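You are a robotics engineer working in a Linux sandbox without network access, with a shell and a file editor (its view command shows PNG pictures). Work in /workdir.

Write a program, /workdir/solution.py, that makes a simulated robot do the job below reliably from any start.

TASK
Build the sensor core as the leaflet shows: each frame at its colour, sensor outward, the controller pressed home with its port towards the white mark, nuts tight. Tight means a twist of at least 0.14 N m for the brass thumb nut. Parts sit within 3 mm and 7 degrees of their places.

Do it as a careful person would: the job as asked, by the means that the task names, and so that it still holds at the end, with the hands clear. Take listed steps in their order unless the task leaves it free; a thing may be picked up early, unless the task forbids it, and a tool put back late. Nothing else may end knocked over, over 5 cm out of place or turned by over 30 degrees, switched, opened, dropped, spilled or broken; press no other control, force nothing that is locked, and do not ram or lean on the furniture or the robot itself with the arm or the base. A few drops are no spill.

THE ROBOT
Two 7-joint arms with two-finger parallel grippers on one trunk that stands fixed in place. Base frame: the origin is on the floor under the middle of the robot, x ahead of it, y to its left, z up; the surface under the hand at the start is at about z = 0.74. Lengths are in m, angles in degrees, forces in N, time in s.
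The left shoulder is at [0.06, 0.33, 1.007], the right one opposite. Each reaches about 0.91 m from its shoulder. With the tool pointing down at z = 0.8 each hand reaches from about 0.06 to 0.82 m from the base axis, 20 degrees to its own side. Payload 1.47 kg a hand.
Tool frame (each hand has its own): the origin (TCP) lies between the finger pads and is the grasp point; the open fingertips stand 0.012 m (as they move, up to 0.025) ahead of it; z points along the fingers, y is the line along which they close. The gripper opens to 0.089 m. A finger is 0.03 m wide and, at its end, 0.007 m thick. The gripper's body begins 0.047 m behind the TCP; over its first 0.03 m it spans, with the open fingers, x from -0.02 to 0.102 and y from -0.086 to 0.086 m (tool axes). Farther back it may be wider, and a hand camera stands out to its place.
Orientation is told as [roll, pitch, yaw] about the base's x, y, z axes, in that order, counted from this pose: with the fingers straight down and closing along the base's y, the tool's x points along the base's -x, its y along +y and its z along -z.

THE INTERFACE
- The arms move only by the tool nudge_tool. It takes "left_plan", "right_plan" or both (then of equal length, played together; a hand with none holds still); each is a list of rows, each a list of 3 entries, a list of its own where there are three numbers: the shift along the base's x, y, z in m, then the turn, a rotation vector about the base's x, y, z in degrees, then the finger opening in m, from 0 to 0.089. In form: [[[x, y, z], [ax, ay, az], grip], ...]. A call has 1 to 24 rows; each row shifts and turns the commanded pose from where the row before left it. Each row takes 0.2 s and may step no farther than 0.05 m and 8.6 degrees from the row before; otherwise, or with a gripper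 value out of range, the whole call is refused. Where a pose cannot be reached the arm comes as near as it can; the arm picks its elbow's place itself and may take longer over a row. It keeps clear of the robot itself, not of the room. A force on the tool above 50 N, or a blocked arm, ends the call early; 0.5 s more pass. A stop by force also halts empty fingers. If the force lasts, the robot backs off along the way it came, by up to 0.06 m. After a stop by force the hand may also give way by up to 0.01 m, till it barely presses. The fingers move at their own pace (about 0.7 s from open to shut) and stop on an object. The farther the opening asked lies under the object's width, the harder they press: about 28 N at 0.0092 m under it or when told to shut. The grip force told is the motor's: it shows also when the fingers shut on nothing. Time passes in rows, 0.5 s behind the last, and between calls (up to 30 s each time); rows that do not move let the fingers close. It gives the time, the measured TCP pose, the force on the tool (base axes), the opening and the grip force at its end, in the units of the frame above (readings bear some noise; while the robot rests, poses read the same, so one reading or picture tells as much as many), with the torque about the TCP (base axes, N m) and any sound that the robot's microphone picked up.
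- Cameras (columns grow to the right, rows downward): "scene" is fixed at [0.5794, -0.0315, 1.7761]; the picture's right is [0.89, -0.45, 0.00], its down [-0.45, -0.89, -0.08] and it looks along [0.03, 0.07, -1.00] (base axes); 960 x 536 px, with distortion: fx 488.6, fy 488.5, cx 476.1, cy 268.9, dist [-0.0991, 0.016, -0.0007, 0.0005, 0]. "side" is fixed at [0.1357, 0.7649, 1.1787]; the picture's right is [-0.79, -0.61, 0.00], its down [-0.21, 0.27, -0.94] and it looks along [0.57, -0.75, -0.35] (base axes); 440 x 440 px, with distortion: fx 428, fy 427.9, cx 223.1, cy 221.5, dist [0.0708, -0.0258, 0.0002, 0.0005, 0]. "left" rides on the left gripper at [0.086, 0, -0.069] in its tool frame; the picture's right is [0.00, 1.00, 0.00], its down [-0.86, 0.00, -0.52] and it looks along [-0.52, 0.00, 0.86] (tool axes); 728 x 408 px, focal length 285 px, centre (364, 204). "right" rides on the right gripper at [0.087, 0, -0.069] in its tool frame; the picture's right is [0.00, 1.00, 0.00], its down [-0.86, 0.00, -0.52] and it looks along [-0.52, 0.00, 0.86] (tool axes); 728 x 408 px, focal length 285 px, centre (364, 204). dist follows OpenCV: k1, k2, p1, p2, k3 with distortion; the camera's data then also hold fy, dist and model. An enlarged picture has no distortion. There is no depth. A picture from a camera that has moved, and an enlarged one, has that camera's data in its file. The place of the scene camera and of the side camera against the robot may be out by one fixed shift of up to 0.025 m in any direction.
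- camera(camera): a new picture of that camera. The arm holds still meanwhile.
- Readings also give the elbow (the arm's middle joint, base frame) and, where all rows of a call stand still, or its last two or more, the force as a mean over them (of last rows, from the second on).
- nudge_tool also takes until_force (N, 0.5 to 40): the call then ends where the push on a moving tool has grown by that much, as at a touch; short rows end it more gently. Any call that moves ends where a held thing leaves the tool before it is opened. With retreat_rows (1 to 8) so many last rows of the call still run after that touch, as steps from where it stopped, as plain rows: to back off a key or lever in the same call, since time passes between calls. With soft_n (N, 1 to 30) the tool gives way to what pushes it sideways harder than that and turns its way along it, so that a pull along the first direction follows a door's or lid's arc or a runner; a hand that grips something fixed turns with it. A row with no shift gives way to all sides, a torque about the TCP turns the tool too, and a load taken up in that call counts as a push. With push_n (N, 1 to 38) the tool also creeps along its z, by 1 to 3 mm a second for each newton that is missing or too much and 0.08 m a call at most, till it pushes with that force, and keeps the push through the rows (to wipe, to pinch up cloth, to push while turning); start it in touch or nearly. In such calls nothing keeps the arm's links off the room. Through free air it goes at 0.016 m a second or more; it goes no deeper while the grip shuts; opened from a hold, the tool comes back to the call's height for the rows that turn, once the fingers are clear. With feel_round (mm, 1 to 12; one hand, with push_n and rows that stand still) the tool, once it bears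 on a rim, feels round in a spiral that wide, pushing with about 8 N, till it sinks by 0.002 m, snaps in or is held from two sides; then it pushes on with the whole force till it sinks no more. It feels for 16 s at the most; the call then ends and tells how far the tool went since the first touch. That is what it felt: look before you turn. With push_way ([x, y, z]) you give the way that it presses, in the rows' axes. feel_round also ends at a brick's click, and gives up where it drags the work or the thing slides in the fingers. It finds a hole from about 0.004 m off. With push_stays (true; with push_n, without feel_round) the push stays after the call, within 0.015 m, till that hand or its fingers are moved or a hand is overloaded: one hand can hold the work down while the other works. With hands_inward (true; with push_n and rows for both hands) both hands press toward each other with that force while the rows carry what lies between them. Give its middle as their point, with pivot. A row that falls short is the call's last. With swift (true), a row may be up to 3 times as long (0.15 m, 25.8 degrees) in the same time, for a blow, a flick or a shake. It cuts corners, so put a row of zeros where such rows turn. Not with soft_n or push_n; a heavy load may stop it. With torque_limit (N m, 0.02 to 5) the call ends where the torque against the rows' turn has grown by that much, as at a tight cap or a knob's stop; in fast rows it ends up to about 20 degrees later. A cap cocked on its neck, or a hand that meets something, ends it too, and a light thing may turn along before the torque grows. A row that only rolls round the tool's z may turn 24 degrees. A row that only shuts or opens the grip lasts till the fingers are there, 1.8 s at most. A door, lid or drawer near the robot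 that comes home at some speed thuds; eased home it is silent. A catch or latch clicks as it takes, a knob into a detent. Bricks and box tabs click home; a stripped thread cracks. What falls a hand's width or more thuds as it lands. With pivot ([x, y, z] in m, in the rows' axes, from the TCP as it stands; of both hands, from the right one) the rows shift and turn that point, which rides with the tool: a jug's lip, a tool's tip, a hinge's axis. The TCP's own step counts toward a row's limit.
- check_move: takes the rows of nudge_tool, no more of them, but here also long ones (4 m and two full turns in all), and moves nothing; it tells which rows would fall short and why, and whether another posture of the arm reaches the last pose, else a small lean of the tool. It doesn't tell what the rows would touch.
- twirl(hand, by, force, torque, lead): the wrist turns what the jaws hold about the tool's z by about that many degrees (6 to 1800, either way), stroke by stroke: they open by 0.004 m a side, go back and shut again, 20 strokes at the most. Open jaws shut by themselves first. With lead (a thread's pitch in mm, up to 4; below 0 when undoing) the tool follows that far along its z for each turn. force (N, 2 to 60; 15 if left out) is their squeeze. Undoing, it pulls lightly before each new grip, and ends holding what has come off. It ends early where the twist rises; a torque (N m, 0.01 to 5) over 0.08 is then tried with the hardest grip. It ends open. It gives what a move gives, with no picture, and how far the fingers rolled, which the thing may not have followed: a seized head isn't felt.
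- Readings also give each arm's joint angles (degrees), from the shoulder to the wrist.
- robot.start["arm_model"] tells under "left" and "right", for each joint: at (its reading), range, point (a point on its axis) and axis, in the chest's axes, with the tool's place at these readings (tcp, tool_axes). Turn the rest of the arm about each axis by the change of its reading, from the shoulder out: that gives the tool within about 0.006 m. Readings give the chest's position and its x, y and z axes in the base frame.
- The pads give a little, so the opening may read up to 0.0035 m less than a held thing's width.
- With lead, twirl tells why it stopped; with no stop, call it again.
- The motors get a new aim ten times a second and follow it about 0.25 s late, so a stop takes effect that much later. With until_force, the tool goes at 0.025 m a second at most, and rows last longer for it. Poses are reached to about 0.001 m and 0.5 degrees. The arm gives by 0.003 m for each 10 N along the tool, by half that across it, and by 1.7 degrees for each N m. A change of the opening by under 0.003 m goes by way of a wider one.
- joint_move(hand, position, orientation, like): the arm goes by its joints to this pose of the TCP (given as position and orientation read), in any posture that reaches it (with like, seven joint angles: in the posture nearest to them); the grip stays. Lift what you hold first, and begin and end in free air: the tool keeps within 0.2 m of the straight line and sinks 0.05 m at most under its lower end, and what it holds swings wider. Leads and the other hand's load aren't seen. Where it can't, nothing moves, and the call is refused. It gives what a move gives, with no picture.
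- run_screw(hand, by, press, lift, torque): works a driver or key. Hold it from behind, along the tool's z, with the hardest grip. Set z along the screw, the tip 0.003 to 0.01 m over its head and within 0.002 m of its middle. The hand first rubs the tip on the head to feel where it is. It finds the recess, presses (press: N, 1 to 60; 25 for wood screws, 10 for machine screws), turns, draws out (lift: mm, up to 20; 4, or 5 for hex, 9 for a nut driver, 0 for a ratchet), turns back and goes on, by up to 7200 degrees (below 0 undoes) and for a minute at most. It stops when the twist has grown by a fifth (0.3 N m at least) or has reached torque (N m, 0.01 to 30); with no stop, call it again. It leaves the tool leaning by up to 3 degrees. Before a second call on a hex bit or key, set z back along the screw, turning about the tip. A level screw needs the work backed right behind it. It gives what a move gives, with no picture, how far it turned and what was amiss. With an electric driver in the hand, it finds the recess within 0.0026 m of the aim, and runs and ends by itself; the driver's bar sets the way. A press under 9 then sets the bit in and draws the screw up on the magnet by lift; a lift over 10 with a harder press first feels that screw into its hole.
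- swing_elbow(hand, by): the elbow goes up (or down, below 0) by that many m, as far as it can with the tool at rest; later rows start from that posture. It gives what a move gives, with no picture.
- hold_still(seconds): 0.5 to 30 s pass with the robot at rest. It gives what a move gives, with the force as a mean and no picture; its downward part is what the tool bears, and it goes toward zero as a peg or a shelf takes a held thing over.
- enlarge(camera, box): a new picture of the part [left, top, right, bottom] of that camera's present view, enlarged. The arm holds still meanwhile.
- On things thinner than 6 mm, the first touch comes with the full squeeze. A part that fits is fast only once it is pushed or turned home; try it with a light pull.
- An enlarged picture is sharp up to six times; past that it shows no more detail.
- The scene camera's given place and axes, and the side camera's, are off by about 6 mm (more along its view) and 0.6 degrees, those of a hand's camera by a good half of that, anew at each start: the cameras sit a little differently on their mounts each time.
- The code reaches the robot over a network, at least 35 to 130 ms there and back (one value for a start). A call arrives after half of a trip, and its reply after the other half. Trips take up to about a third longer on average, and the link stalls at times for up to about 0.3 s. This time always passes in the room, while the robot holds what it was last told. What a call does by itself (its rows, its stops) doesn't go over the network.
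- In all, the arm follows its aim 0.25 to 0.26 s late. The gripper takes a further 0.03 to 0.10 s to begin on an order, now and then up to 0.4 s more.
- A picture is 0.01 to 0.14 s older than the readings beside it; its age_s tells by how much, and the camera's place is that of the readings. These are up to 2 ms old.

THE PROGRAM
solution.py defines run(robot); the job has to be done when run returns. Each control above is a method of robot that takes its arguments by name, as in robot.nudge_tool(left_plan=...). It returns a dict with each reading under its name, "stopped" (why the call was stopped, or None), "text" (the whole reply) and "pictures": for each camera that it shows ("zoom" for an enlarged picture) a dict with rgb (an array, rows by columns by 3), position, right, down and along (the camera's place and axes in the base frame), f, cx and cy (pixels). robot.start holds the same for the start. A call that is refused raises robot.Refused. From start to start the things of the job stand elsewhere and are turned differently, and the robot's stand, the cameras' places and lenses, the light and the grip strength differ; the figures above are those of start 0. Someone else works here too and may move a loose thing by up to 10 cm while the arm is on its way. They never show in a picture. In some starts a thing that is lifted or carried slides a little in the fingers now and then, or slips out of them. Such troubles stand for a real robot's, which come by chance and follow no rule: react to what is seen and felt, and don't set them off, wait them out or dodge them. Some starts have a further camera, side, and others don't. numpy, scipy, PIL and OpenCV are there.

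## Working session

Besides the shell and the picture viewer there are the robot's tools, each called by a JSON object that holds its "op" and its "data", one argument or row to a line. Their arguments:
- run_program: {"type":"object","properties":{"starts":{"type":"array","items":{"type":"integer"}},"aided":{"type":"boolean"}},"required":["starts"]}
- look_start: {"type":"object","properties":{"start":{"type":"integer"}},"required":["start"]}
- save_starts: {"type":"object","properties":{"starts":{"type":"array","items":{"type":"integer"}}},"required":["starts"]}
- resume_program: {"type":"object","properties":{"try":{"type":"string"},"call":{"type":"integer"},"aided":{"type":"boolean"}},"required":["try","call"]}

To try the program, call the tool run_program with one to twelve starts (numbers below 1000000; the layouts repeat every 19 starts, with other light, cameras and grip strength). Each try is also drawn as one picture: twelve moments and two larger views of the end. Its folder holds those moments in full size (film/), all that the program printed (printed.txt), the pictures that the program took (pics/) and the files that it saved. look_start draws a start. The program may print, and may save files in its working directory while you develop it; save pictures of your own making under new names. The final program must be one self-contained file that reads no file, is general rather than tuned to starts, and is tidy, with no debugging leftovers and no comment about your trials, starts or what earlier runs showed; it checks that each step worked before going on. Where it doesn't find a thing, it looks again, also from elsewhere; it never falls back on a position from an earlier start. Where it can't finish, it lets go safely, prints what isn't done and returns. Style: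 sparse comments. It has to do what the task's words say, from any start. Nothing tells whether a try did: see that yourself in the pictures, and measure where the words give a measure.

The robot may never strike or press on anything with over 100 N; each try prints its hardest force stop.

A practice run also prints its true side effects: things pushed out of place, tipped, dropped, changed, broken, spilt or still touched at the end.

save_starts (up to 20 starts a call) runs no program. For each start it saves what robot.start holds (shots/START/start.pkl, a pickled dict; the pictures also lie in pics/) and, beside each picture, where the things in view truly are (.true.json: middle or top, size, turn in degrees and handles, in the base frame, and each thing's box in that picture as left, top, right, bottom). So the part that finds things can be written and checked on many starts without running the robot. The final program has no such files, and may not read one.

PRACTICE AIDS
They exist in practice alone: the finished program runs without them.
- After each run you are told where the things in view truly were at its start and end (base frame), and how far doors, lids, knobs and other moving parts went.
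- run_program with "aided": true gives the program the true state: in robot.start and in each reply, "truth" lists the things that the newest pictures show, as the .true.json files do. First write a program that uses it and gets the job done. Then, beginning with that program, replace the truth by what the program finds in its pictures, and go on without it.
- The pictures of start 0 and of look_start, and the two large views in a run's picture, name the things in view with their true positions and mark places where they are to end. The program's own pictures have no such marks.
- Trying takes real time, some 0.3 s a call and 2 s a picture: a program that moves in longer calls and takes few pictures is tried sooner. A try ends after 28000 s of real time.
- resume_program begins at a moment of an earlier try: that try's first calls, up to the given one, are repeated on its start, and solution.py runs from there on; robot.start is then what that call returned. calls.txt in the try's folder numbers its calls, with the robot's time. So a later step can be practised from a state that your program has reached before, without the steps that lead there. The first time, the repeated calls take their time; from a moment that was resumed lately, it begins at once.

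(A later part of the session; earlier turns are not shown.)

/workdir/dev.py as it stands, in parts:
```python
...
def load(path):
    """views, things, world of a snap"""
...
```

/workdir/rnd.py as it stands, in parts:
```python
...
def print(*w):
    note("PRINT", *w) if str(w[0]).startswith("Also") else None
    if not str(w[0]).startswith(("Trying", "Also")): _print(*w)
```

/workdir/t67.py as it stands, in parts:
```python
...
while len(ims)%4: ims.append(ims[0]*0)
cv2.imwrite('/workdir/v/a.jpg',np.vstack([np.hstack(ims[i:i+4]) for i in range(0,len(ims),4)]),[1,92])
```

{"op": "run_program", "data": {
  "starts": [69,70,71,72,73,78,85,80,19,26,90,92]
}}

```text
start 69: the program ran to its end; ended at 2351 s after 1284 calls; force stops 0; side effects: none; picture: runs/042_start69/film.png
truly, at the start (base frame, m): core base middle [0.602, 0.02, 0.793], turned -87.0 degrees; yellow sensor frame middle [0.488, 0.343, 0.786], turned 21.0 degrees; red sensor frame middle [0.504, 0.302, 0.786], turned 21.0 degrees; green sensor frame middle [0.52, 0.261, 0.786], turned 21.0 degrees; blue sensor frame middle [0.536, 0.22, 0.786], turned 21.0 degrees; black corner post middle [0.611, -0.153, 0.79], turned -90.0 degrees; black corner post middle [0.611, -0.201, 0.79], turned -90.0 degrees; black corner post middle [0.611, -0.249, 0.79], turned -90.0 degrees; black corner post middle [0.611, -0.297, 0.79], turned -90.0 degrees; orange battery pack middle [0.466, -0.025, 0.748], turned 172.0 degrees; drive motor middle [0.707, -0.136, 0.753], turned -64.0 degrees; green deck board middle [0.761, -0.231, 0.755], turned -101.0 degrees; top frame middle [0.718, 0.252, 0.755], turned -110.0 degrees; brass thumb nut middle [0.376, -0.091, 0.746], turned 37.0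 degrees; brass thumb nut middle [0.529, -0.241, 0.75], turned -128.0 degrees; brass thumb nut middle [0.499, -0.16, 0.746], turned 59.0 degrees
truly, at the end (base frame, m): core base middle [0.499, 0.08, 0.793], turned -103.0 degrees; yellow sensor frame middle [0.488, 0.032, 0.79], turned -13.0 degrees; red sensor frame middle [0.451, 0.091, 0.79], turned -103.0 degrees; green sensor frame middle [0.547, 0.069, 0.79], turned 76.0 degrees; blue sensor frame middle [0.51, 0.128, 0.79], turned 167.0 degrees; black corner post middle [0.534, 0.024, 0.79], turned -100.0 degrees; black corner post middle [0.555, 0.115, 0.79], turned -103.0 degrees; black corner post middle [0.464, 0.137, 0.79], turned -104.0 degrees; black corner post middle [0.442, 0.045, 0.79], turned -105.0 degrees; orange battery pack middle [0.48, 0.084, 0.756], turned -103.0 degrees; drive motor middle [0.517, 0.076, 0.761], turned -103.0 degrees; green deck board middle [0.499, 0.08, 0.785], turned -103.0 degrees; top frame middle [0.499, 0.08, 0.847], turned 77.0 degrees; brass thumb nut middle [0.442, 0.045, 0.841], turned -121.0 degrees; brass thumb nut middle [0.464, 0.137, 0.841], turned 7.0 degrees; brass thumb nut middle [0.534, 0.024, 0.841], turned 77.0 degrees
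Trying again: the post slipped out of the fingers.
Trying again: the nut slipped out of the fingers.
The sensor core is built.

start 70: the program ran to its end; ended at 2024 s after 1176 calls; force stops 0; side effects: none; picture: runs/042_start70/film.png
truly, at the start (base frame, m): core base middle [0.497, 0.036, 0.793], turned -132.0 degrees; yellow sensor frame middle [0.497, 0.362, 0.786], turned 6.0 degrees; red sensor frame middle [0.501, 0.318, 0.786], turned 6.0 degrees; green sensor frame middle [0.506, 0.275, 0.786], turned 6.0 degrees; blue sensor frame middle [0.51, 0.231, 0.786], turned 6.0 degrees; black corner post middle [0.579, -0.123, 0.79], turned -86.0 degrees; black corner post middle [0.582, -0.171, 0.79], turned -86.0 degrees; black corner post middle [0.586, -0.219, 0.79], turned -86.0 degrees; black corner post middle [0.59, -0.267, 0.79], turned -86.0 degrees; orange battery pack middle [0.663, -0.34, 0.748], turned -48.0 degrees; drive motor middle [0.708, -0.096, 0.753], turned 21.0 degrees; green deck board middle [0.698, -0.208, 0.755], turned -106.0 degrees; top frame middle [0.64, 0.274, 0.755], turned -85.0 degrees; brass thumb nut middle [0.358, -0.012, 0.746], turned -58.0 degrees; brass thumb nut middle [0.454, -0.151, 0.746], turned 73.0 degrees; brass thumb nut middle [0.545, -0.204, 0.754], turned -73.0 degrees
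truly, at the end (base frame, m): core base middle [0.498, 0.034, 0.793], turned -133.0 degrees; yellow sensor frame middle [0.465, -0.002, 0.79], turned -43.0 degrees; red sensor frame middle [0.463, 0.068, 0.79], turned -133.0 degrees; green sensor frame middle [0.535, 0.0, 0.79], turned 47.0 degrees; blue sensor frame middle [0.533, 0.07, 0.79], turned 137.0 degrees; black corner post middle [0.5, -0.032, 0.79], turned -46.0 degrees; black corner post middle [0.565, 0.036, 0.79], turned -133.0 degrees; black corner post middle [0.497, 0.1, 0.79], turned -133.0 degrees; black corner post middle [0.432, 0.032, 0.79], turned 48.0 degrees; orange battery pack middle [0.485, 0.047, 0.756], turned -133.0 degrees; drive motor middle [0.512, 0.02, 0.761], turned 49.0 degrees; green deck board middle [0.498, 0.033, 0.785], turned -133.0 degrees; top frame middle [0.498, 0.034, 0.847], turned 137.0 degrees; brass thumb nut middle [0.432, 0.032, 0.841], turned 94.0 degrees; brass thumb nut middle [0.496, 0.1, 0.841], turned -14.0 degrees; brass thumb nut middle [0.565, 0.036, 0.841], turned -113.0 degrees
The sensor core is built.

start 71: the program ran to its end; ended at 2340 s after 1330 calls; force stops 1, the hardest at 50 N; side effects: none; picture: runs/042_start71/film.png
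truly, at the start (base frame, m): core base middle [0.5, 0.157, 0.793], turned 50.0 degrees; yellow sensor frame middle [0.594, 0.417, 0.786], turned -32.0 degrees; red sensor frame middle [0.57, 0.38, 0.786], turned -32.0 degrees; green sensor frame middle [0.547, 0.342, 0.786], turned -32.0 degrees; blue sensor frame middle [0.524, 0.305, 0.786], turned -32.0 degrees; black corner post middle [0.617, -0.056, 0.79], turned -81.0 degrees; black corner post middle [0.624, -0.104, 0.79], turned -81.0 degrees; black corner post middle [0.631, -0.151, 0.79], turned -81.0 degrees; black corner post middle [0.638, -0.199, 0.79], turned -81.0 degrees; orange battery pack middle [0.676, 0.092, 0.748], turned 6.0 degrees; drive motor middle [0.753, 0.31, 0.753], turned 165.0 degrees; green deck board middle [0.765, -0.132, 0.755], turned -103.0 degrees; top frame middle [0.741, 0.412, 0.755], turned -89.0 degrees; brass thumb nut middle [0.462, -0.011, 0.746], turned -91.0 degrees; brass thumb nut middle [0.59, -0.139, 0.754], turned 163.0 degrees; brass thumb nut middle [0.434, -0.067, 0.746], turned 88.0 degrees
truly, at the end (base frame, m): core base middle [0.478, 0.128, 0.793], turned 50.0 degrees; yellow sensor frame middle [0.509, 0.166, 0.79], turned -40.0 degrees; red sensor frame middle [0.516, 0.096, 0.79], turned 50.0 degrees; green sensor frame middle [0.44, 0.16, 0.79], turned -130.0 degrees; blue sensor frame middle [0.447, 0.09, 0.79], turned -40.0 degrees; black corner post middle [0.472, 0.194, 0.79], turned 138.0 degrees; black corner post middle [0.412, 0.123, 0.79], turned -39.0 degrees; black corner post middle [0.484, 0.062, 0.79], turned -40.0 degrees; black corner post middle [0.544, 0.134, 0.79], turned 54.0 degrees; orange battery pack middle [0.493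, 0.117, 0.756], turned 50.0 degrees; drive motor middle [0.464, 0.14, 0.761], turned 50.0 degrees; green deck board middle [0.478, 0.128, 0.785], turned 50.0 degrees; top frame middle [0.478, 0.128, 0.847], turned -40.0 degrees; brass thumb nut middle [0.484, 0.062, 0.841], turned -9.0 degrees; brass thumb nut middle [0.544, 0.134, 0.841], turned 121.0 degrees; brass thumb nut middle [0.472, 0.194, 0.841], turned -171.0 degrees
Trying again: the motor slipped out of the fingers.
Trying again: the yellow frame slipped out of the fingers.
Trying again: the yellow frame slipped out of the fingers.
The sensor core is built.

start 72: the program ran to its end; ended at 2108 s after 1233 calls; force stops 0; side effects: none; picture: runs/042_start72/film.png
truly, at the start (base frame, m): core base middle [0.525, 0.115, 0.793], turned -117.0 degrees; yellow sensor frame middle [0.518, 0.385, 0.786], turned 3.0 degrees; red sensor frame middle [0.521, 0.341, 0.786], turned 3.0 degrees; green sensor frame middle [0.523, 0.297, 0.786], turned 3.0 degrees; blue sensor frame middle [0.526, 0.253, 0.786], turned 3.0 degrees; black corner post middle [0.566, -0.139, 0.79], turned -83.0 degrees; black corner post middle [0.572, -0.187, 0.79], turned -83.0 degrees; black corner post middle [0.578, -0.235, 0.79], turned -83.0 degrees; black corner post middle [0.584, -0.282, 0.79], turned -83.0 degrees; orange battery pack middle [0.344, -0.035, 0.748], turned 4.0 degrees; drive motor middle [0.657, 0.198, 0.753], turned 63.0 degrees; green deck board middle [0.664, -0.164, 0.755], turned -74.0 degrees; top frame middle [0.675, 0.441, 0.755], turned -38.0 degrees; brass thumb nut middle [0.393, 0.086, 0.746], turned -115.0 degrees; brass thumb nut middle [0.516, -0.009, 0.746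], turned -112.0 degrees; brass thumb nut middle [0.586, -0.038, 0.746], turned 14.0 degrees
truly, at the end (base frame, m): core base middle [0.499, 0.085, 0.793], turned -162.0 degrees; yellow sensor frame middle [0.451, 0.07, 0.79], turned -72.0 degrees; red sensor frame middle [0.484, 0.132, 0.79], turned -163.0 degrees; green sensor frame middle [0.514, 0.038, 0.79], turned 18.0 degrees; blue sensor frame middle [0.546, 0.1, 0.79], turned 108.0 degrees; black corner post middle [0.468, 0.026, 0.79], turned -163.0 degrees; black corner post middle [0.558, 0.055, 0.79], turned -163.0 degrees; black corner post middle [0.529, 0.144, 0.79], turned -159.0 degrees; black corner post middle [0.44, 0.116, 0.79], turned -165.0 degrees; orange battery pack middle [0.493, 0.103, 0.756], turned -162.0 degrees; drive motor middle [0.505, 0.067, 0.761], turned 19.0 degrees; green deck board middle [0.499, 0.085, 0.785], turned -162.0 degrees; top frame middle [0.499, 0.085, 0.847], turned -162.0 degrees; brass thumb nut middle [0.529, 0.144, 0.841], turned 3.0 degrees; brass thumb nut middle [0.558, 0.055, 0.841], turned -119.0 degrees; brass thumb nut middle [0.468, 0.026, 0.841], turned 18.0 degrees
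The sensor core is built.

start 73: the program ran to its end; ended at 2290 s after 1251 calls; force stops 0; side effects: none; picture: runs/042_start73/film.png
truly, at the start (base frame, m): core base middle [0.499, -0.086, 0.793], turned 43.0 degrees; yellow sensor frame middle [0.46, 0.21, 0.786], turned 31.0 degrees; red sensor frame middle [0.483, 0.172, 0.786], turned 31.0 degrees; green sensor frame middle [0.506, 0.135, 0.786], turned 31.0 degrees; blue sensor frame middle [0.529, 0.097, 0.786], turned 31.0 degrees; black corner post middle [0.487, -0.254, 0.79], turned -90.0 degrees; black corner post middle [0.488, -0.302, 0.79], turned -90.0 degrees; black corner post middle [0.488, -0.35, 0.79], turned -90.0 degrees; black corner post middle [0.489, -0.398, 0.79], turned -90.0 degrees; orange battery pack middle [0.637, -0.012, 0.748], turned 172.0 degrees; drive motor middle [0.678, -0.163, 0.753], turned 142.0 degrees; green deck board middle [0.685, -0.309, 0.755], turned -96.0 degrees; top frame middle [0.693, 0.239, 0.755], turned 177.0 degrees; brass thumb nut middle [0.58, -0.287, 0.746], turned -108.0 degrees; brass thumb nut middle [0.436, -0.303, 0.754], turned -90.0 degrees; brass thumb nut middle [0.591, -0.337, 0.746], turned 36.0 degrees
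truly, at the end (base frame, m): core base middle [0.499, -0.086, 0.793], turned 43.0 degrees; yellow sensor frame middle [0.536, -0.052, 0.79], turned 133.0 degrees; red sensor frame middle [0.532, -0.123, 0.79], turned 43.0 degrees; green sensor frame middle [0.466, -0.049, 0.79], turned -137.0 degrees; blue sensor frame middle [0.463, -0.119, 0.79], turned -47.0 degrees; black corner post middle [0.502, -0.019, 0.79], turned 43.0 degrees; black corner post middle [0.433, -0.083, 0.79], turned 43.0 degrees; black corner post middle [0.496, -0.152, 0.79], turned 40.0 degrees; black corner post middle [0.565, -0.088, 0.79], turned 42.0 degrees; orange battery pack middle [0.512, -0.099, 0.756], turned 43.0 degrees; drive motor middle [0.486, -0.072, 0.761], turned -138.0 degrees; green deck board middle [0.499, -0.086, 0.785], turned 43.0 degrees; top frame middle [0.499, -0.086, 0.847], turned 43.0 degrees; brass thumb nut middle [0.496, -0.152, 0.841], turned -146.0 degrees; brass thumb nut middle [0.565, -0.089, 0.841], turned -134.0 degrees; brass thumb nut middle [0.502, -0.02, 0.841], turned -24.0 degrees
Trying again: the battery slipped out of the fingers.
Trying again: the fingers did not close on the battery.
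Trying again: the battery slipped out of the fingers.
Trying again: the battery slipped out of the fingers.
Trying again: the green frame slipped out of the fingers.
Trying again: the yellow frame slipped out of the fingers.
The sensor core is built.

start 78: the program ran to its end; ended at 2223 s after 1252 calls; force stops 0; side effects: none; picture: runs/042_start78/film.png
truly, at the start (base frame, m): core base middle [0.541, 0.1, 0.793], turned -38.0 degrees; yellow sensor frame middle [0.496, 0.357, 0.786], turned -1.0 degrees; red sensor frame middle [0.495, 0.313, 0.786], turned -1.0 degrees; green sensor frame middle [0.494, 0.269, 0.786], turned -1.0 degrees; blue sensor frame middle [0.493, 0.225, 0.786], turned -1.0 degrees; black corner post middle [0.61, -0.098, 0.79], turned -89.0 degrees; black corner post middle [0.611, -0.146, 0.79], turned -89.0 degrees; black corner post middle [0.612, -0.194, 0.79], turned -89.0 degrees; black corner post middle [0.613, -0.242, 0.79], turned -89.0 degrees; orange battery pack middle [0.736, 0.08, 0.748], turned -20.0 degrees; drive motor middle [0.708, -0.085, 0.753], turned -171.0 degrees; green deck board middle [0.739, -0.168, 0.755], turned -62.0 degrees; top frame middle [0.732, 0.359, 0.755], turned 79.0 degrees; brass thumb nut middle [0.473, -0.061, 0.746], turned 61.0 degrees; brass thumb nut middle [0.512, -0.176, 0.746], turned -66.0 degrees; brass thumb nut middle [0.493, -0.241, 0.746], turned -93.0 degrees
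truly, at the end (base frame, m): core base middle [0.529, 0.069, 0.793], turned -55.0 degrees; yellow sensor frame middle [0.558, 0.029, 0.79], turned 35.0 degrees; red sensor frame middle [0.488, 0.041, 0.79], turned -55.0 degrees; green sensor frame middle [0.569, 0.098, 0.79], turned 126.0 degrees; blue sensor frame middle [0.501, 0.109, 0.79], turned -145.0 degrees; black corner post middle [0.595, 0.058, 0.79], turned 36.0 degrees; black corner post middle [0.54, 0.135, 0.79], turned -145.0 degrees; black corner post middle [0.463, 0.08, 0.79], turned -145.0 degrees; black corner post middle [0.518, 0.004, 0.79], turned -141.0 degrees; orange battery pack middle [0.514, 0.057, 0.756], turned -54.0 degrees; drive motor middle [0.545, 0.079, 0.761], turned 126.0 degrees; green deck board middle [0.529, 0.069, 0.785], turned -55.0 degrees; top frame middle [0.529, 0.069, 0.847], turned -55.0 degrees; brass thumb nut middle [0.54, 0.134, 0.841], turned -84.0 degrees; brass thumb nut middle [0.518, 0.003, 0.841], turned 60.0 degrees; brass thumb nut middle [0.464, 0.08, 0.841], turned -71.0 degrees
The sensor core is built.

start 85: the program ran to its end; ended at 2121 s after 1146 calls; force stops 0; side effects: none; picture: runs/042_start85/film.png
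truly, at the start (base frame, m): core base middle [0.568, 0.082, 0.793], turned 17.0 degrees; yellow sensor frame middle [0.595, 0.348, 0.786], turned -16.0 degrees; red sensor frame middle [0.583, 0.306, 0.786], turned -16.0 degrees; green sensor frame middle [0.57, 0.264, 0.786], turned -16.0 degrees; blue sensor frame middle [0.558, 0.222, 0.786], turned -16.0 degrees; black corner post middle [0.629, -0.147, 0.79], turned -87.0 degrees; black corner post middle [0.632, -0.195, 0.79], turned -87.0 degrees; black corner post middle [0.635, -0.243, 0.79], turned -87.0 degrees; black corner post middle [0.638, -0.291, 0.79], turned -87.0 degrees; orange battery pack middle [0.767, 0.164, 0.748], turned -41.0 degrees; drive motor middle [0.578, 0.471, 0.753], turned 88.0 degrees; green deck board middle [0.716, -0.146, 0.755], turned -86.0 degrees; top frame middle [0.743, 0.345, 0.755], turned 14.0 degrees; brass thumb nut middle [0.683, -0.011, 0.746], turned -148.0 degrees; brass thumb nut middle [0.589, -0.128, 0.754], turned 121.0 degrees; brass thumb nut middle [0.394, -0.136, 0.746], turned 176.0 degrees
truly, at the end (base frame, m): core base middle [0.538, 0.049, 0.793], turned 17.0 degrees; yellow sensor frame middle [0.585, 0.064, 0.79], turned 107.0 degrees; red sensor frame middle [0.552, 0.002, 0.79], turned 17.0 degrees; green sensor frame middle [0.523, 0.097, 0.79], turned -163.0 degrees; blue sensor frame middle [0.491, 0.034, 0.79], turned -73.0 degrees; black corner post middle [0.568, 0.108, 0.79], turned -164.0 degrees; black corner post middle [0.479, 0.081, 0.79], turned -163.0 degrees; black corner post middle [0.507, -0.01, 0.79], turned -163.0 degrees; black corner post middle [0.596, 0.018, 0.79], turned -163.0 degrees; orange battery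 pack middle [0.544, 0.031, 0.756], turned 17.0 degrees; drive motor middle [0.532, 0.068, 0.761], turned -163.0 degrees; green deck board middle [0.538, 0.049, 0.785], turned 17.0 degrees; top frame middle [0.538, 0.049, 0.847], turned 17.0 degrees; brass thumb nut middle [0.597, 0.018, 0.841], turned 69.0 degrees; brass thumb nut middle [0.569, 0.108, 0.841], turned 108.0 degrees; brass thumb nut middle [0.507, -0.009, 0.841], turned -87.0 degrees
The sensor core is built.

start 80: the program ran to its end; ended at 2388 s after 1270 calls; force stops 0; side effects: none; picture: runs/042_start80/film.png
truly, at the start (base frame, m): core base middle [0.484, 0.067, 0.793], turned -154.0 degrees; yellow sensor frame middle [0.585, 0.352, 0.786], turned -28.0 degrees; red sensor frame middle [0.565, 0.313, 0.786], turned -28.0 degrees; green sensor frame middle [0.544, 0.274, 0.786], turned -28.0 degrees; blue sensor frame middle [0.523, 0.235, 0.786], turned -28.0 degrees; black corner post middle [0.619, -0.077, 0.79], turned -89.0 degrees; black corner post middle [0.621, -0.125, 0.79], turned -89.0 degrees; black corner post middle [0.622, -0.173, 0.79], turned -89.0 degrees; black corner post middle [0.623, -0.221, 0.79], turned -89.0 degrees; orange battery pack middle [0.697, -0.28, 0.748], turned -177.0 degrees; drive motor middle [0.695, 0.213, 0.753], turned 177.0 degrees; green deck board middle [0.756, -0.1, 0.755], turned -62.0 degrees; top frame middle [0.724, 0.31, 0.755], turned -96.0 degrees; brass thumb nut middle [0.413, -0.105, 0.746], turned -119.0 degrees; brass thumb nut middle [0.471, -0.196, 0.746], turned -129.0 degrees; brass thumb nut middle [0.539, -0.184, 0.75], turned 34.0 degrees
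truly, at the end (base frame, m): core base middle [0.484, 0.067, 0.793], turned -154.0 degrees; yellow sensor frame middle [0.439, 0.046, 0.79], turned -64.0 degrees; red sensor frame middle [0.463, 0.112, 0.79], turned -154.0 degrees; green sensor frame middle [0.506, 0.023, 0.79], turned 26.0 degrees; blue sensor frame middle [0.528, 0.088, 0.79], turned 116.0 degrees; black corner post middle [0.462, 0.005, 0.79], turned -155.0 degrees; black corner post middle [0.547, 0.045, 0.79], turned 26.0 degrees; black corner post middle [0.506, 0.13, 0.79], turned 115.0 degrees; black corner post middle [0.422, 0.089, 0.79], turned -157.0 degrees; orange battery pack middle [0.475, 0.084, 0.756], turned -154.0 degrees; drive motor middle [0.493, 0.049, 0.761], turned 25.0 degrees; green deck board middle [0.484, 0.067, 0.785], turned -154.0 degrees; top frame middle [0.484, 0.067, 0.847], turned 116.0 degrees; brass thumb nut middle [0.462, 0.004, 0.841], turned 40.0 degrees; brass thumb nut middle [0.506, 0.13, 0.841], turned -118.0 degrees; brass thumb nut middle [0.421, 0.089, 0.841], turned 29.0 degrees
Trying again: the post slipped out of the fingers.
Trying again: the fingers did not close on the nut.
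Trying again: the nut slipped out of the fingers.
The sensor core is built.

start 19: the program ran to its end; ended at 2228 s after 1245 calls; force stops 0; side effects: none; picture: runs/042_start19/film.png
truly, at the start (base frame, m): core base middle [0.623, 0.12, 0.793], turned -177.0 degrees; yellow sensor frame middle [0.586, 0.371, 0.786], turned 11.0 degrees; red sensor frame middle [0.594, 0.328, 0.786], turned 11.0 degrees; green sensor frame middle [0.603, 0.285, 0.786], turned 11.0 degrees; blue sensor frame middle [0.611, 0.241, 0.786], turned 11.0 degrees; black corner post middle [0.661, -0.103, 0.79], turned -90.0 degrees; black corner post middle [0.661, -0.151, 0.79], turned -90.0 degrees; black corner post middle [0.661, -0.199, 0.79], turned -90.0 degrees; black corner post middle [0.661, -0.247, 0.79], turned -90.0 degrees; orange battery pack middle [0.654, -0.01, 0.748], turned -163.0 degrees; drive motor middle [0.766, 0.435, 0.753], turned 158.0 degrees; green deck board middle [0.772, -0.171, 0.755], turned -90.0 degrees; top frame middle [0.778, 0.292, 0.755], turned 82.0 degrees; brass thumb nut middle [0.422, -0.032, 0.746], turned 149.0 degrees; brass thumb nut middle [0.469, -0.079, 0.746], turned -30.0 degrees; brass thumb nut middle [0.578, -0.23, 0.75], turned 151.0 degrees
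truly, at the end (base frame, m): core base middle [0.508, 0.079, 0.793], turned -178.0 degrees; yellow sensor frame middle [0.459, 0.077, 0.79], turned -88.0 degrees; red sensor frame middle [0.506, 0.127, 0.79], turned -179.0 degrees; green sensor frame middle [0.51, 0.029, 0.79], turned 2.0 degrees; blue sensor frame middle [0.557, 0.08, 0.79], turned 92.0 degrees; black corner post middle [0.463, 0.03, 0.79], turned -91.0 degrees; black corner post middle [0.557, 0.033, 0.79], turned -178.0 degrees; black corner post middle [0.553, 0.127, 0.79], turned 7.0 degrees; black corner post middle [0.459, 0.124, 0.79], turned -88.0 degrees; orange battery pack middle [0.507, 0.097, 0.756], turned -178.0 degrees; drive motor middle [0.509, 0.059, 0.761], turned 2.0 degrees; green deck board middle [0.508, 0.079, 0.785], turned -178.0 degrees; top frame middle [0.508, 0.078, 0.847], turned 92.0 degrees; brass thumb nut middle [0.553, 0.127, 0.841], turned 161.0 degrees; brass thumb nut middle [0.459, 0.124, 0.841], turned -49.0 degrees; brass thumb nut middle [0.557, 0.034, 0.841], turned -82.0 degrees
Trying again: the fingers met something beside the controller.
The sensor core is built.

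start 26: the program ran to its end; ended at 2212 s after 1202 calls; force stops 0; side effects: none; picture: runs/042_start26/film.png
truly, at the start (base frame, m): core base middle [0.686, 0.015, 0.793], turned -106.0 degrees; yellow sensor frame middle [0.554, 0.268, 0.786], turned 2.0 degrees; red sensor frame middle [0.555, 0.224, 0.786], turned 2.0 degrees; green sensor frame middle [0.556, 0.18, 0.786], turned 2.0 degrees; blue sensor frame middle [0.558, 0.136, 0.786], turned 2.0 degrees; black corner post middle [0.661, -0.203, 0.79], turned -90.0 degrees; black corner post middle [0.661, -0.251, 0.79], turned -90.0 degrees; black corner post middle [0.661, -0.299, 0.79], turned -90.0 degrees; black corner post middle [0.661, -0.347, 0.79], turned -90.0 degrees; orange battery pack middle [0.596, -0.46, 0.748], turned -93.0 degrees; drive motor middle [0.757, -0.17, 0.753], turned 83.0 degrees; green deck board middle [0.817, -0.283, 0.755], turned -68.0 degrees; top frame middle [0.735, 0.246, 0.755], turned -115.0 degrees; brass thumb nut middle [0.565, -0.114, 0.746], turned 7.0 degrees; brass thumb nut middle [0.479, -0.125, 0.746], turned 173.0 degrees; brass thumb nut middle [0.589, -0.258, 0.754], turned -109.0 degrees
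truly, at the end (base frame, m): core base middle [0.571, 0.004, 0.793], turned -110.0 degrees; yellow sensor frame middle [0.554, -0.043, 0.79], turned -20.0 degrees; red sensor frame middle [0.526, 0.02, 0.79], turned -111.0 degrees; green sensor frame middle [0.618, -0.013, 0.79], turned 69.0 degrees; blue sensor frame middle [0.589, 0.05, 0.79], turned 159.0 degrees; black corner post middle [0.599, -0.057, 0.79], turned -110.0 degrees; black corner post middle [0.632, 0.031, 0.79], turned -21.0 degrees; black corner post middle [0.544, 0.064, 0.79], turned -108.0 degrees; black corner post middle [0.511, -0.024, 0.79], turned -111.0 degrees; orange battery pack middle [0.554, 0.011, 0.756], turned -110.0 degrees; drive motor middle [0.59, -0.003, 0.761], turned 70.0 degrees; green deck board middle [0.571, 0.004, 0.785], turned -111.0 degrees; top frame middle [0.571, 0.004, 0.847], turned -110.0 degrees; brass thumb nut middle [0.632, 0.031, 0.841], turned 144.0 degrees; brass thumb nut middle [0.544, 0.064, 0.841], turned 170.0 degrees; brass thumb nut middle [0.511, -0.024, 0.841], turned -116.0 degrees
Trying again: the nut slipped out of the fingers.
The sensor core is built.

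start 90: the program ran to its end; ended at 2118 s after 1171 calls; force stops 0; side effects: none; picture: runs/042_start90/film.png
truly, at the start (base frame, m): core base middle [0.5, 0.157, 0.793], turned 50.0 degrees; yellow sensor frame middle [0.594, 0.417, 0.786], turned -32.0 degrees; red sensor frame middle [0.57, 0.38, 0.786], turned -32.0 degrees; green sensor frame middle [0.547, 0.342, 0.786], turned -32.0 degrees; blue sensor frame middle [0.524, 0.305, 0.786], turned -32.0 degrees; black corner post middle [0.617, -0.056, 0.79], turned -81.0 degrees; black corner post middle [0.624, -0.104, 0.79], turned -81.0 degrees; black corner post middle [0.631, -0.151, 0.79], turned -81.0 degrees; black corner post middle [0.638, -0.199, 0.79], turned -81.0 degrees; orange battery pack middle [0.676, 0.092, 0.748], turned 6.0 degrees; drive motor middle [0.753, 0.31, 0.753], turned 165.0 degrees; green deck board middle [0.765, -0.132, 0.755], turned -103.0 degrees; top frame middle [0.741, 0.412, 0.755], turned -89.0 degrees; brass thumb nut middle [0.462, -0.011, 0.746], turned -91.0 degrees; brass thumb nut middle [0.59, -0.139, 0.754], turned 163.0 degrees; brass thumb nut middle [0.434, -0.067, 0.746], turned 88.0 degrees
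truly, at the end (base frame, m): core base middle [0.478, 0.13, 0.793], turned 49.0 degrees; yellow sensor frame middle [0.51, 0.167, 0.79], turned 139.0 degrees; red sensor frame middle [0.515, 0.097, 0.79], turned 49.0 degrees; green sensor frame middle [0.441, 0.162, 0.79], turned -131.0 degrees; blue sensor frame middle [0.445, 0.093, 0.79], turned -41.0 degrees; black corner post middle [0.473, 0.196, 0.79], turned 49.0 degrees; black corner post middle [0.412, 0.125, 0.79], turned 49.0 degrees; black corner post middle [0.483, 0.064, 0.79], turned -129.0 degrees; black corner post middle [0.544, 0.135, 0.79], turned 48.0 degrees; orange battery pack middle [0.492, 0.118, 0.756], turned 49.0 degrees; drive motor middle [0.463, 0.143, 0.761], turned -131.0 degrees; green deck board middle [0.478, 0.13, 0.785], turned 49.0 degrees; top frame middle [0.478, 0.13, 0.847], turned -41.0 degrees; brass thumb nut middle [0.544, 0.134, 0.841], turned -90.0 degrees; brass thumb nut middle [0.482, 0.063, 0.841], turned 162.0 degrees; brass thumb nut middle [0.412, 0.125, 0.841], turned 2.0 degrees
The sensor core is built.

start 92: the program ran to its end; ended at 2201 s after 1294 calls; force stops 0; side effects: none; picture: runs/042_start92/film.png
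truly, at the start (base frame, m): core base middle [0.499, -0.086, 0.793], turned 43.0 degrees; yellow sensor frame middle [0.46, 0.21, 0.786], turned 31.0 degrees; red sensor frame middle [0.483, 0.172, 0.786], turned 31.0 degrees; green sensor frame middle [0.506, 0.135, 0.786], turned 31.0 degrees; blue sensor frame middle [0.529, 0.097, 0.786], turned 31.0 degrees; black corner post middle [0.487, -0.254, 0.79], turned -90.0 degrees; black corner post middle [0.488, -0.302, 0.79], turned -90.0 degrees; black corner post middle [0.488, -0.35, 0.79], turned -90.0 degrees; black corner post middle [0.489, -0.398, 0.79], turned -90.0 degrees; orange battery pack middle [0.637, -0.012, 0.748], turned 172.0 degrees; drive motor middle [0.678, -0.163, 0.753], turned 142.0 degrees; green deck board middle [0.685, -0.309, 0.755], turned -96.0 degrees; top frame middle [0.693, 0.239, 0.755], turned 177.0 degrees; brass thumb nut middle [0.58, -0.287, 0.746], turned -108.0 degrees; brass thumb nut middle [0.436, -0.303, 0.754], turned -90.0 degrees; brass thumb nut middle [0.591, -0.337, 0.746], turned 36.0 degrees
truly, at the end (base frame, m): core base middle [0.501, -0.087, 0.793], turned 42.0 degrees; yellow sensor frame middle [0.538, -0.054, 0.79], turned 132.0 degrees; red sensor frame middle [0.534, -0.124, 0.79], turned 42.0 degrees; green sensor frame middle [0.468, -0.051, 0.79], turned -138.0 degrees; blue sensor frame middle [0.464, -0.121, 0.79], turned -48.0 degrees; black corner post middle [0.505, -0.021, 0.79], turned -139.0 degrees; black corner post middle [0.434, -0.083, 0.79], turned -140.0 degrees; black corner post middle [0.497, -0.154, 0.79], turned -138.0 degrees; black corner post middle [0.567, -0.091, 0.79], turned -137.0 degrees; orange battery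 pack middle [0.514, -0.101, 0.756], turned 42.0 degrees; drive motor middle [0.488, -0.073, 0.761], turned -138.0 degrees; green deck board middle [0.501, -0.087, 0.785], turned 42.0 degrees; top frame middle [0.5, -0.087, 0.847], turned 42.0 degrees; brass thumb nut middle [0.567, -0.091, 0.841], turned -102.0 degrees; brass thumb nut middle [0.497, -0.154, 0.841], turned -109.0 degrees; brass thumb nut middle [0.434, -0.083, 0.841], turned -57.0 degrees
Trying again: the battery slipped out of the fingers.
Trying again: the battery slipped out of the fingers.
Trying again: the top frame does not go in.
The sensor core is built.
```

```bash
cd /workdir && grep -v "nudge_tool$\|joint_move$\|hold_still$\|enlarge$\|twirl$\|camera$" runs/042_start71/calls.txt | head; python3 - <<'EOF'
import glob,re,json
d='/workdir/runs/042_start71'
ps=sorted(glob.glob(d+'/pics/*_zoom.png'),key=lambda p:int(re.findall(r'(\d+)_zoom',p)[0]))
js=[json.load(open(p[:-3]+'json')) for p in ps]
print(js[20].keys())
out=[]
for p,j in zip(ps,js):
    n=re.findall(r'(\d+)_zoom',p)[0]
    if j['position'][2]>1.5:
        if out and out[-1]!='\n|': out.append('\n|')
    else: out.append(n)
print(*out)
EOF
head -5 runs/042_start71/calls.txt; tail -2 runs/042_start71/calls.txt
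```

```text
dict_keys(['position', 'right', 'down', 'along', 'f', 'cx', 'cy', 'age_s'])
016 019 023 026 030 033 037 041 044 049 067 071 075 078 082 085 089 
| 100 104 108 120 124 140 142 
| 155 158 163 
| 184 187 192 204 208 224 226 
| 238 241 245 257 262 282 284 
| 296 299 305 326 330 334 345 349 379 381 383 385 
| 397 400 405 420 424 445 448 
| 459 463 467 477 481 502 505 
| 518 521 525 538 541 562 565 
| 576 580 584 593 596 616 619 
| 630 633 638 649 653 675 678 
| 689 692 696 706 710 729 732 
| 743 746 751 764 767 789 793 
| 804 807 811 
| 830 834 838 860 863 867 
| 896 899 903 921 923 937 941 963 966 
| 977 980 984 995 998 1016 1018 
| 1030 1033 1039 1049 1052 1102 1104 
| 1116 1119 1123 1135 1139 1199 1202 
| 1215 1218 1223 1235 1240 1299 1301 
| 1312 1316 1320 1331 1335 1391 1393
1 2.6 s joint_move
2 4.6 s joint_move
3 5.5 s joint_move
4 6.5 s joint_move
5 8.4 s joint_move
1329 2336.3 s nudge_tool
1330 2340.1 s joint_move
```

View /workdir/runs/042_start71/film.png

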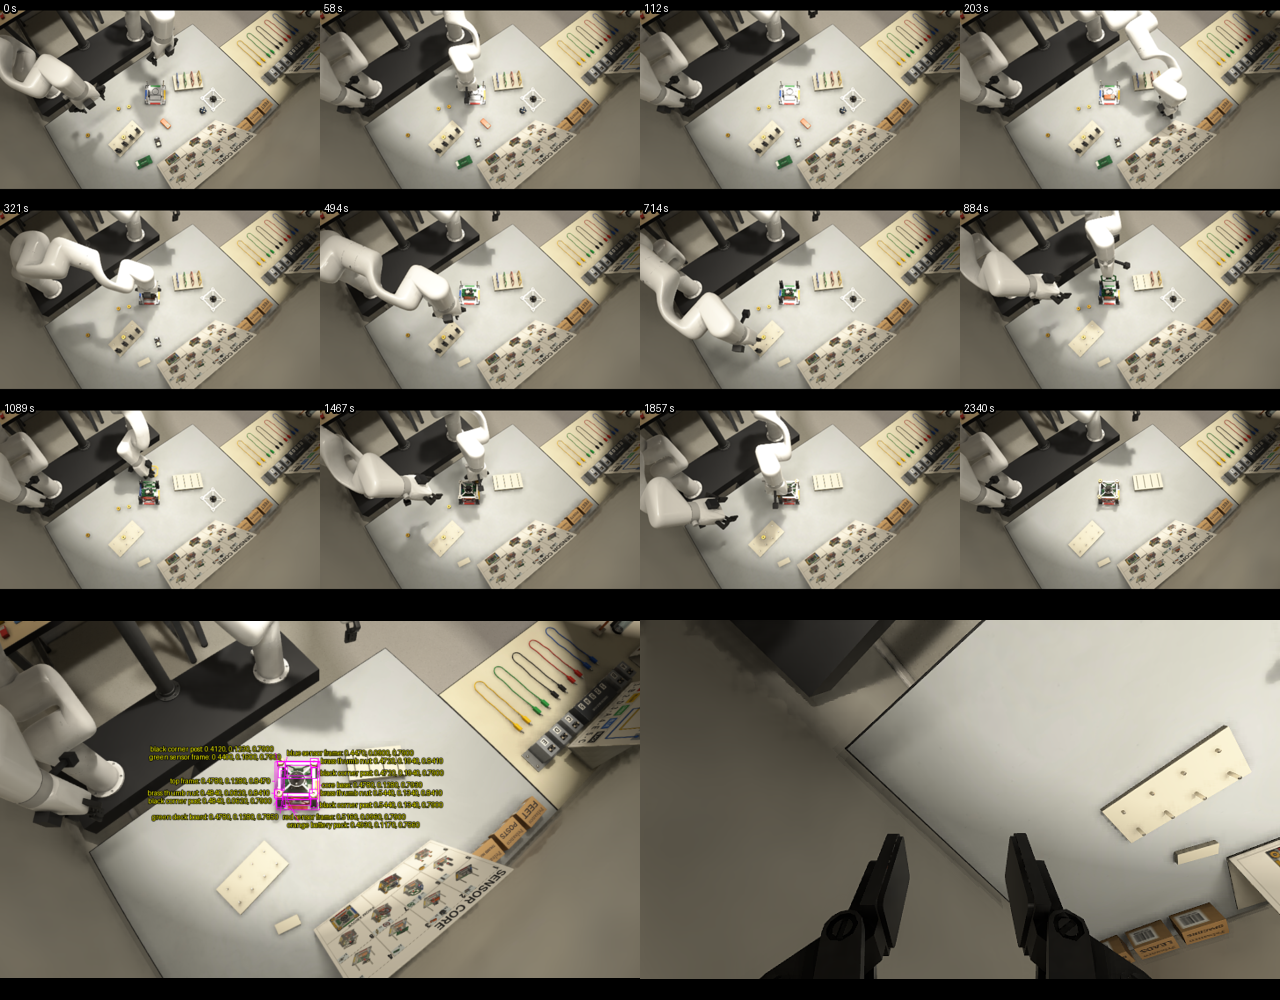

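```bash
cd /workdir && cat > zp.py <<'EOF'
import cv2,numpy as np,sys
d,h=sys.argv[1],int(sys.argv[2]);ims=[]
for n in sys.argv[3:]:
    im=cv2.imread(f'/workdir/runs/{d}/pics/{n}_zoom.png')
    im=cv2.resize((255*(im/255.)**.75).astype(np.uint8),(int(h*1.78),h),interpolation=cv2.INTER_AREA);cv2.putText(im,n,(4,18),0,.6,(0,0,255),2);ims.append(im)
c=1400//ims[0].shape[1]
while len(ims)%c: ims.append(ims[0]*0)
cv2.imwrite('/workdir/v/a.jpg',np.vstack([np.hstack(ims[i:i+c]) for i in range(0,len(ims),c)]),[1,92])
EOF
python3 zp.py 042_start71 195 811 830 834 838 860 863 867 896 899 903 921 923 937 941 963 966
```

```text
(no output)
```

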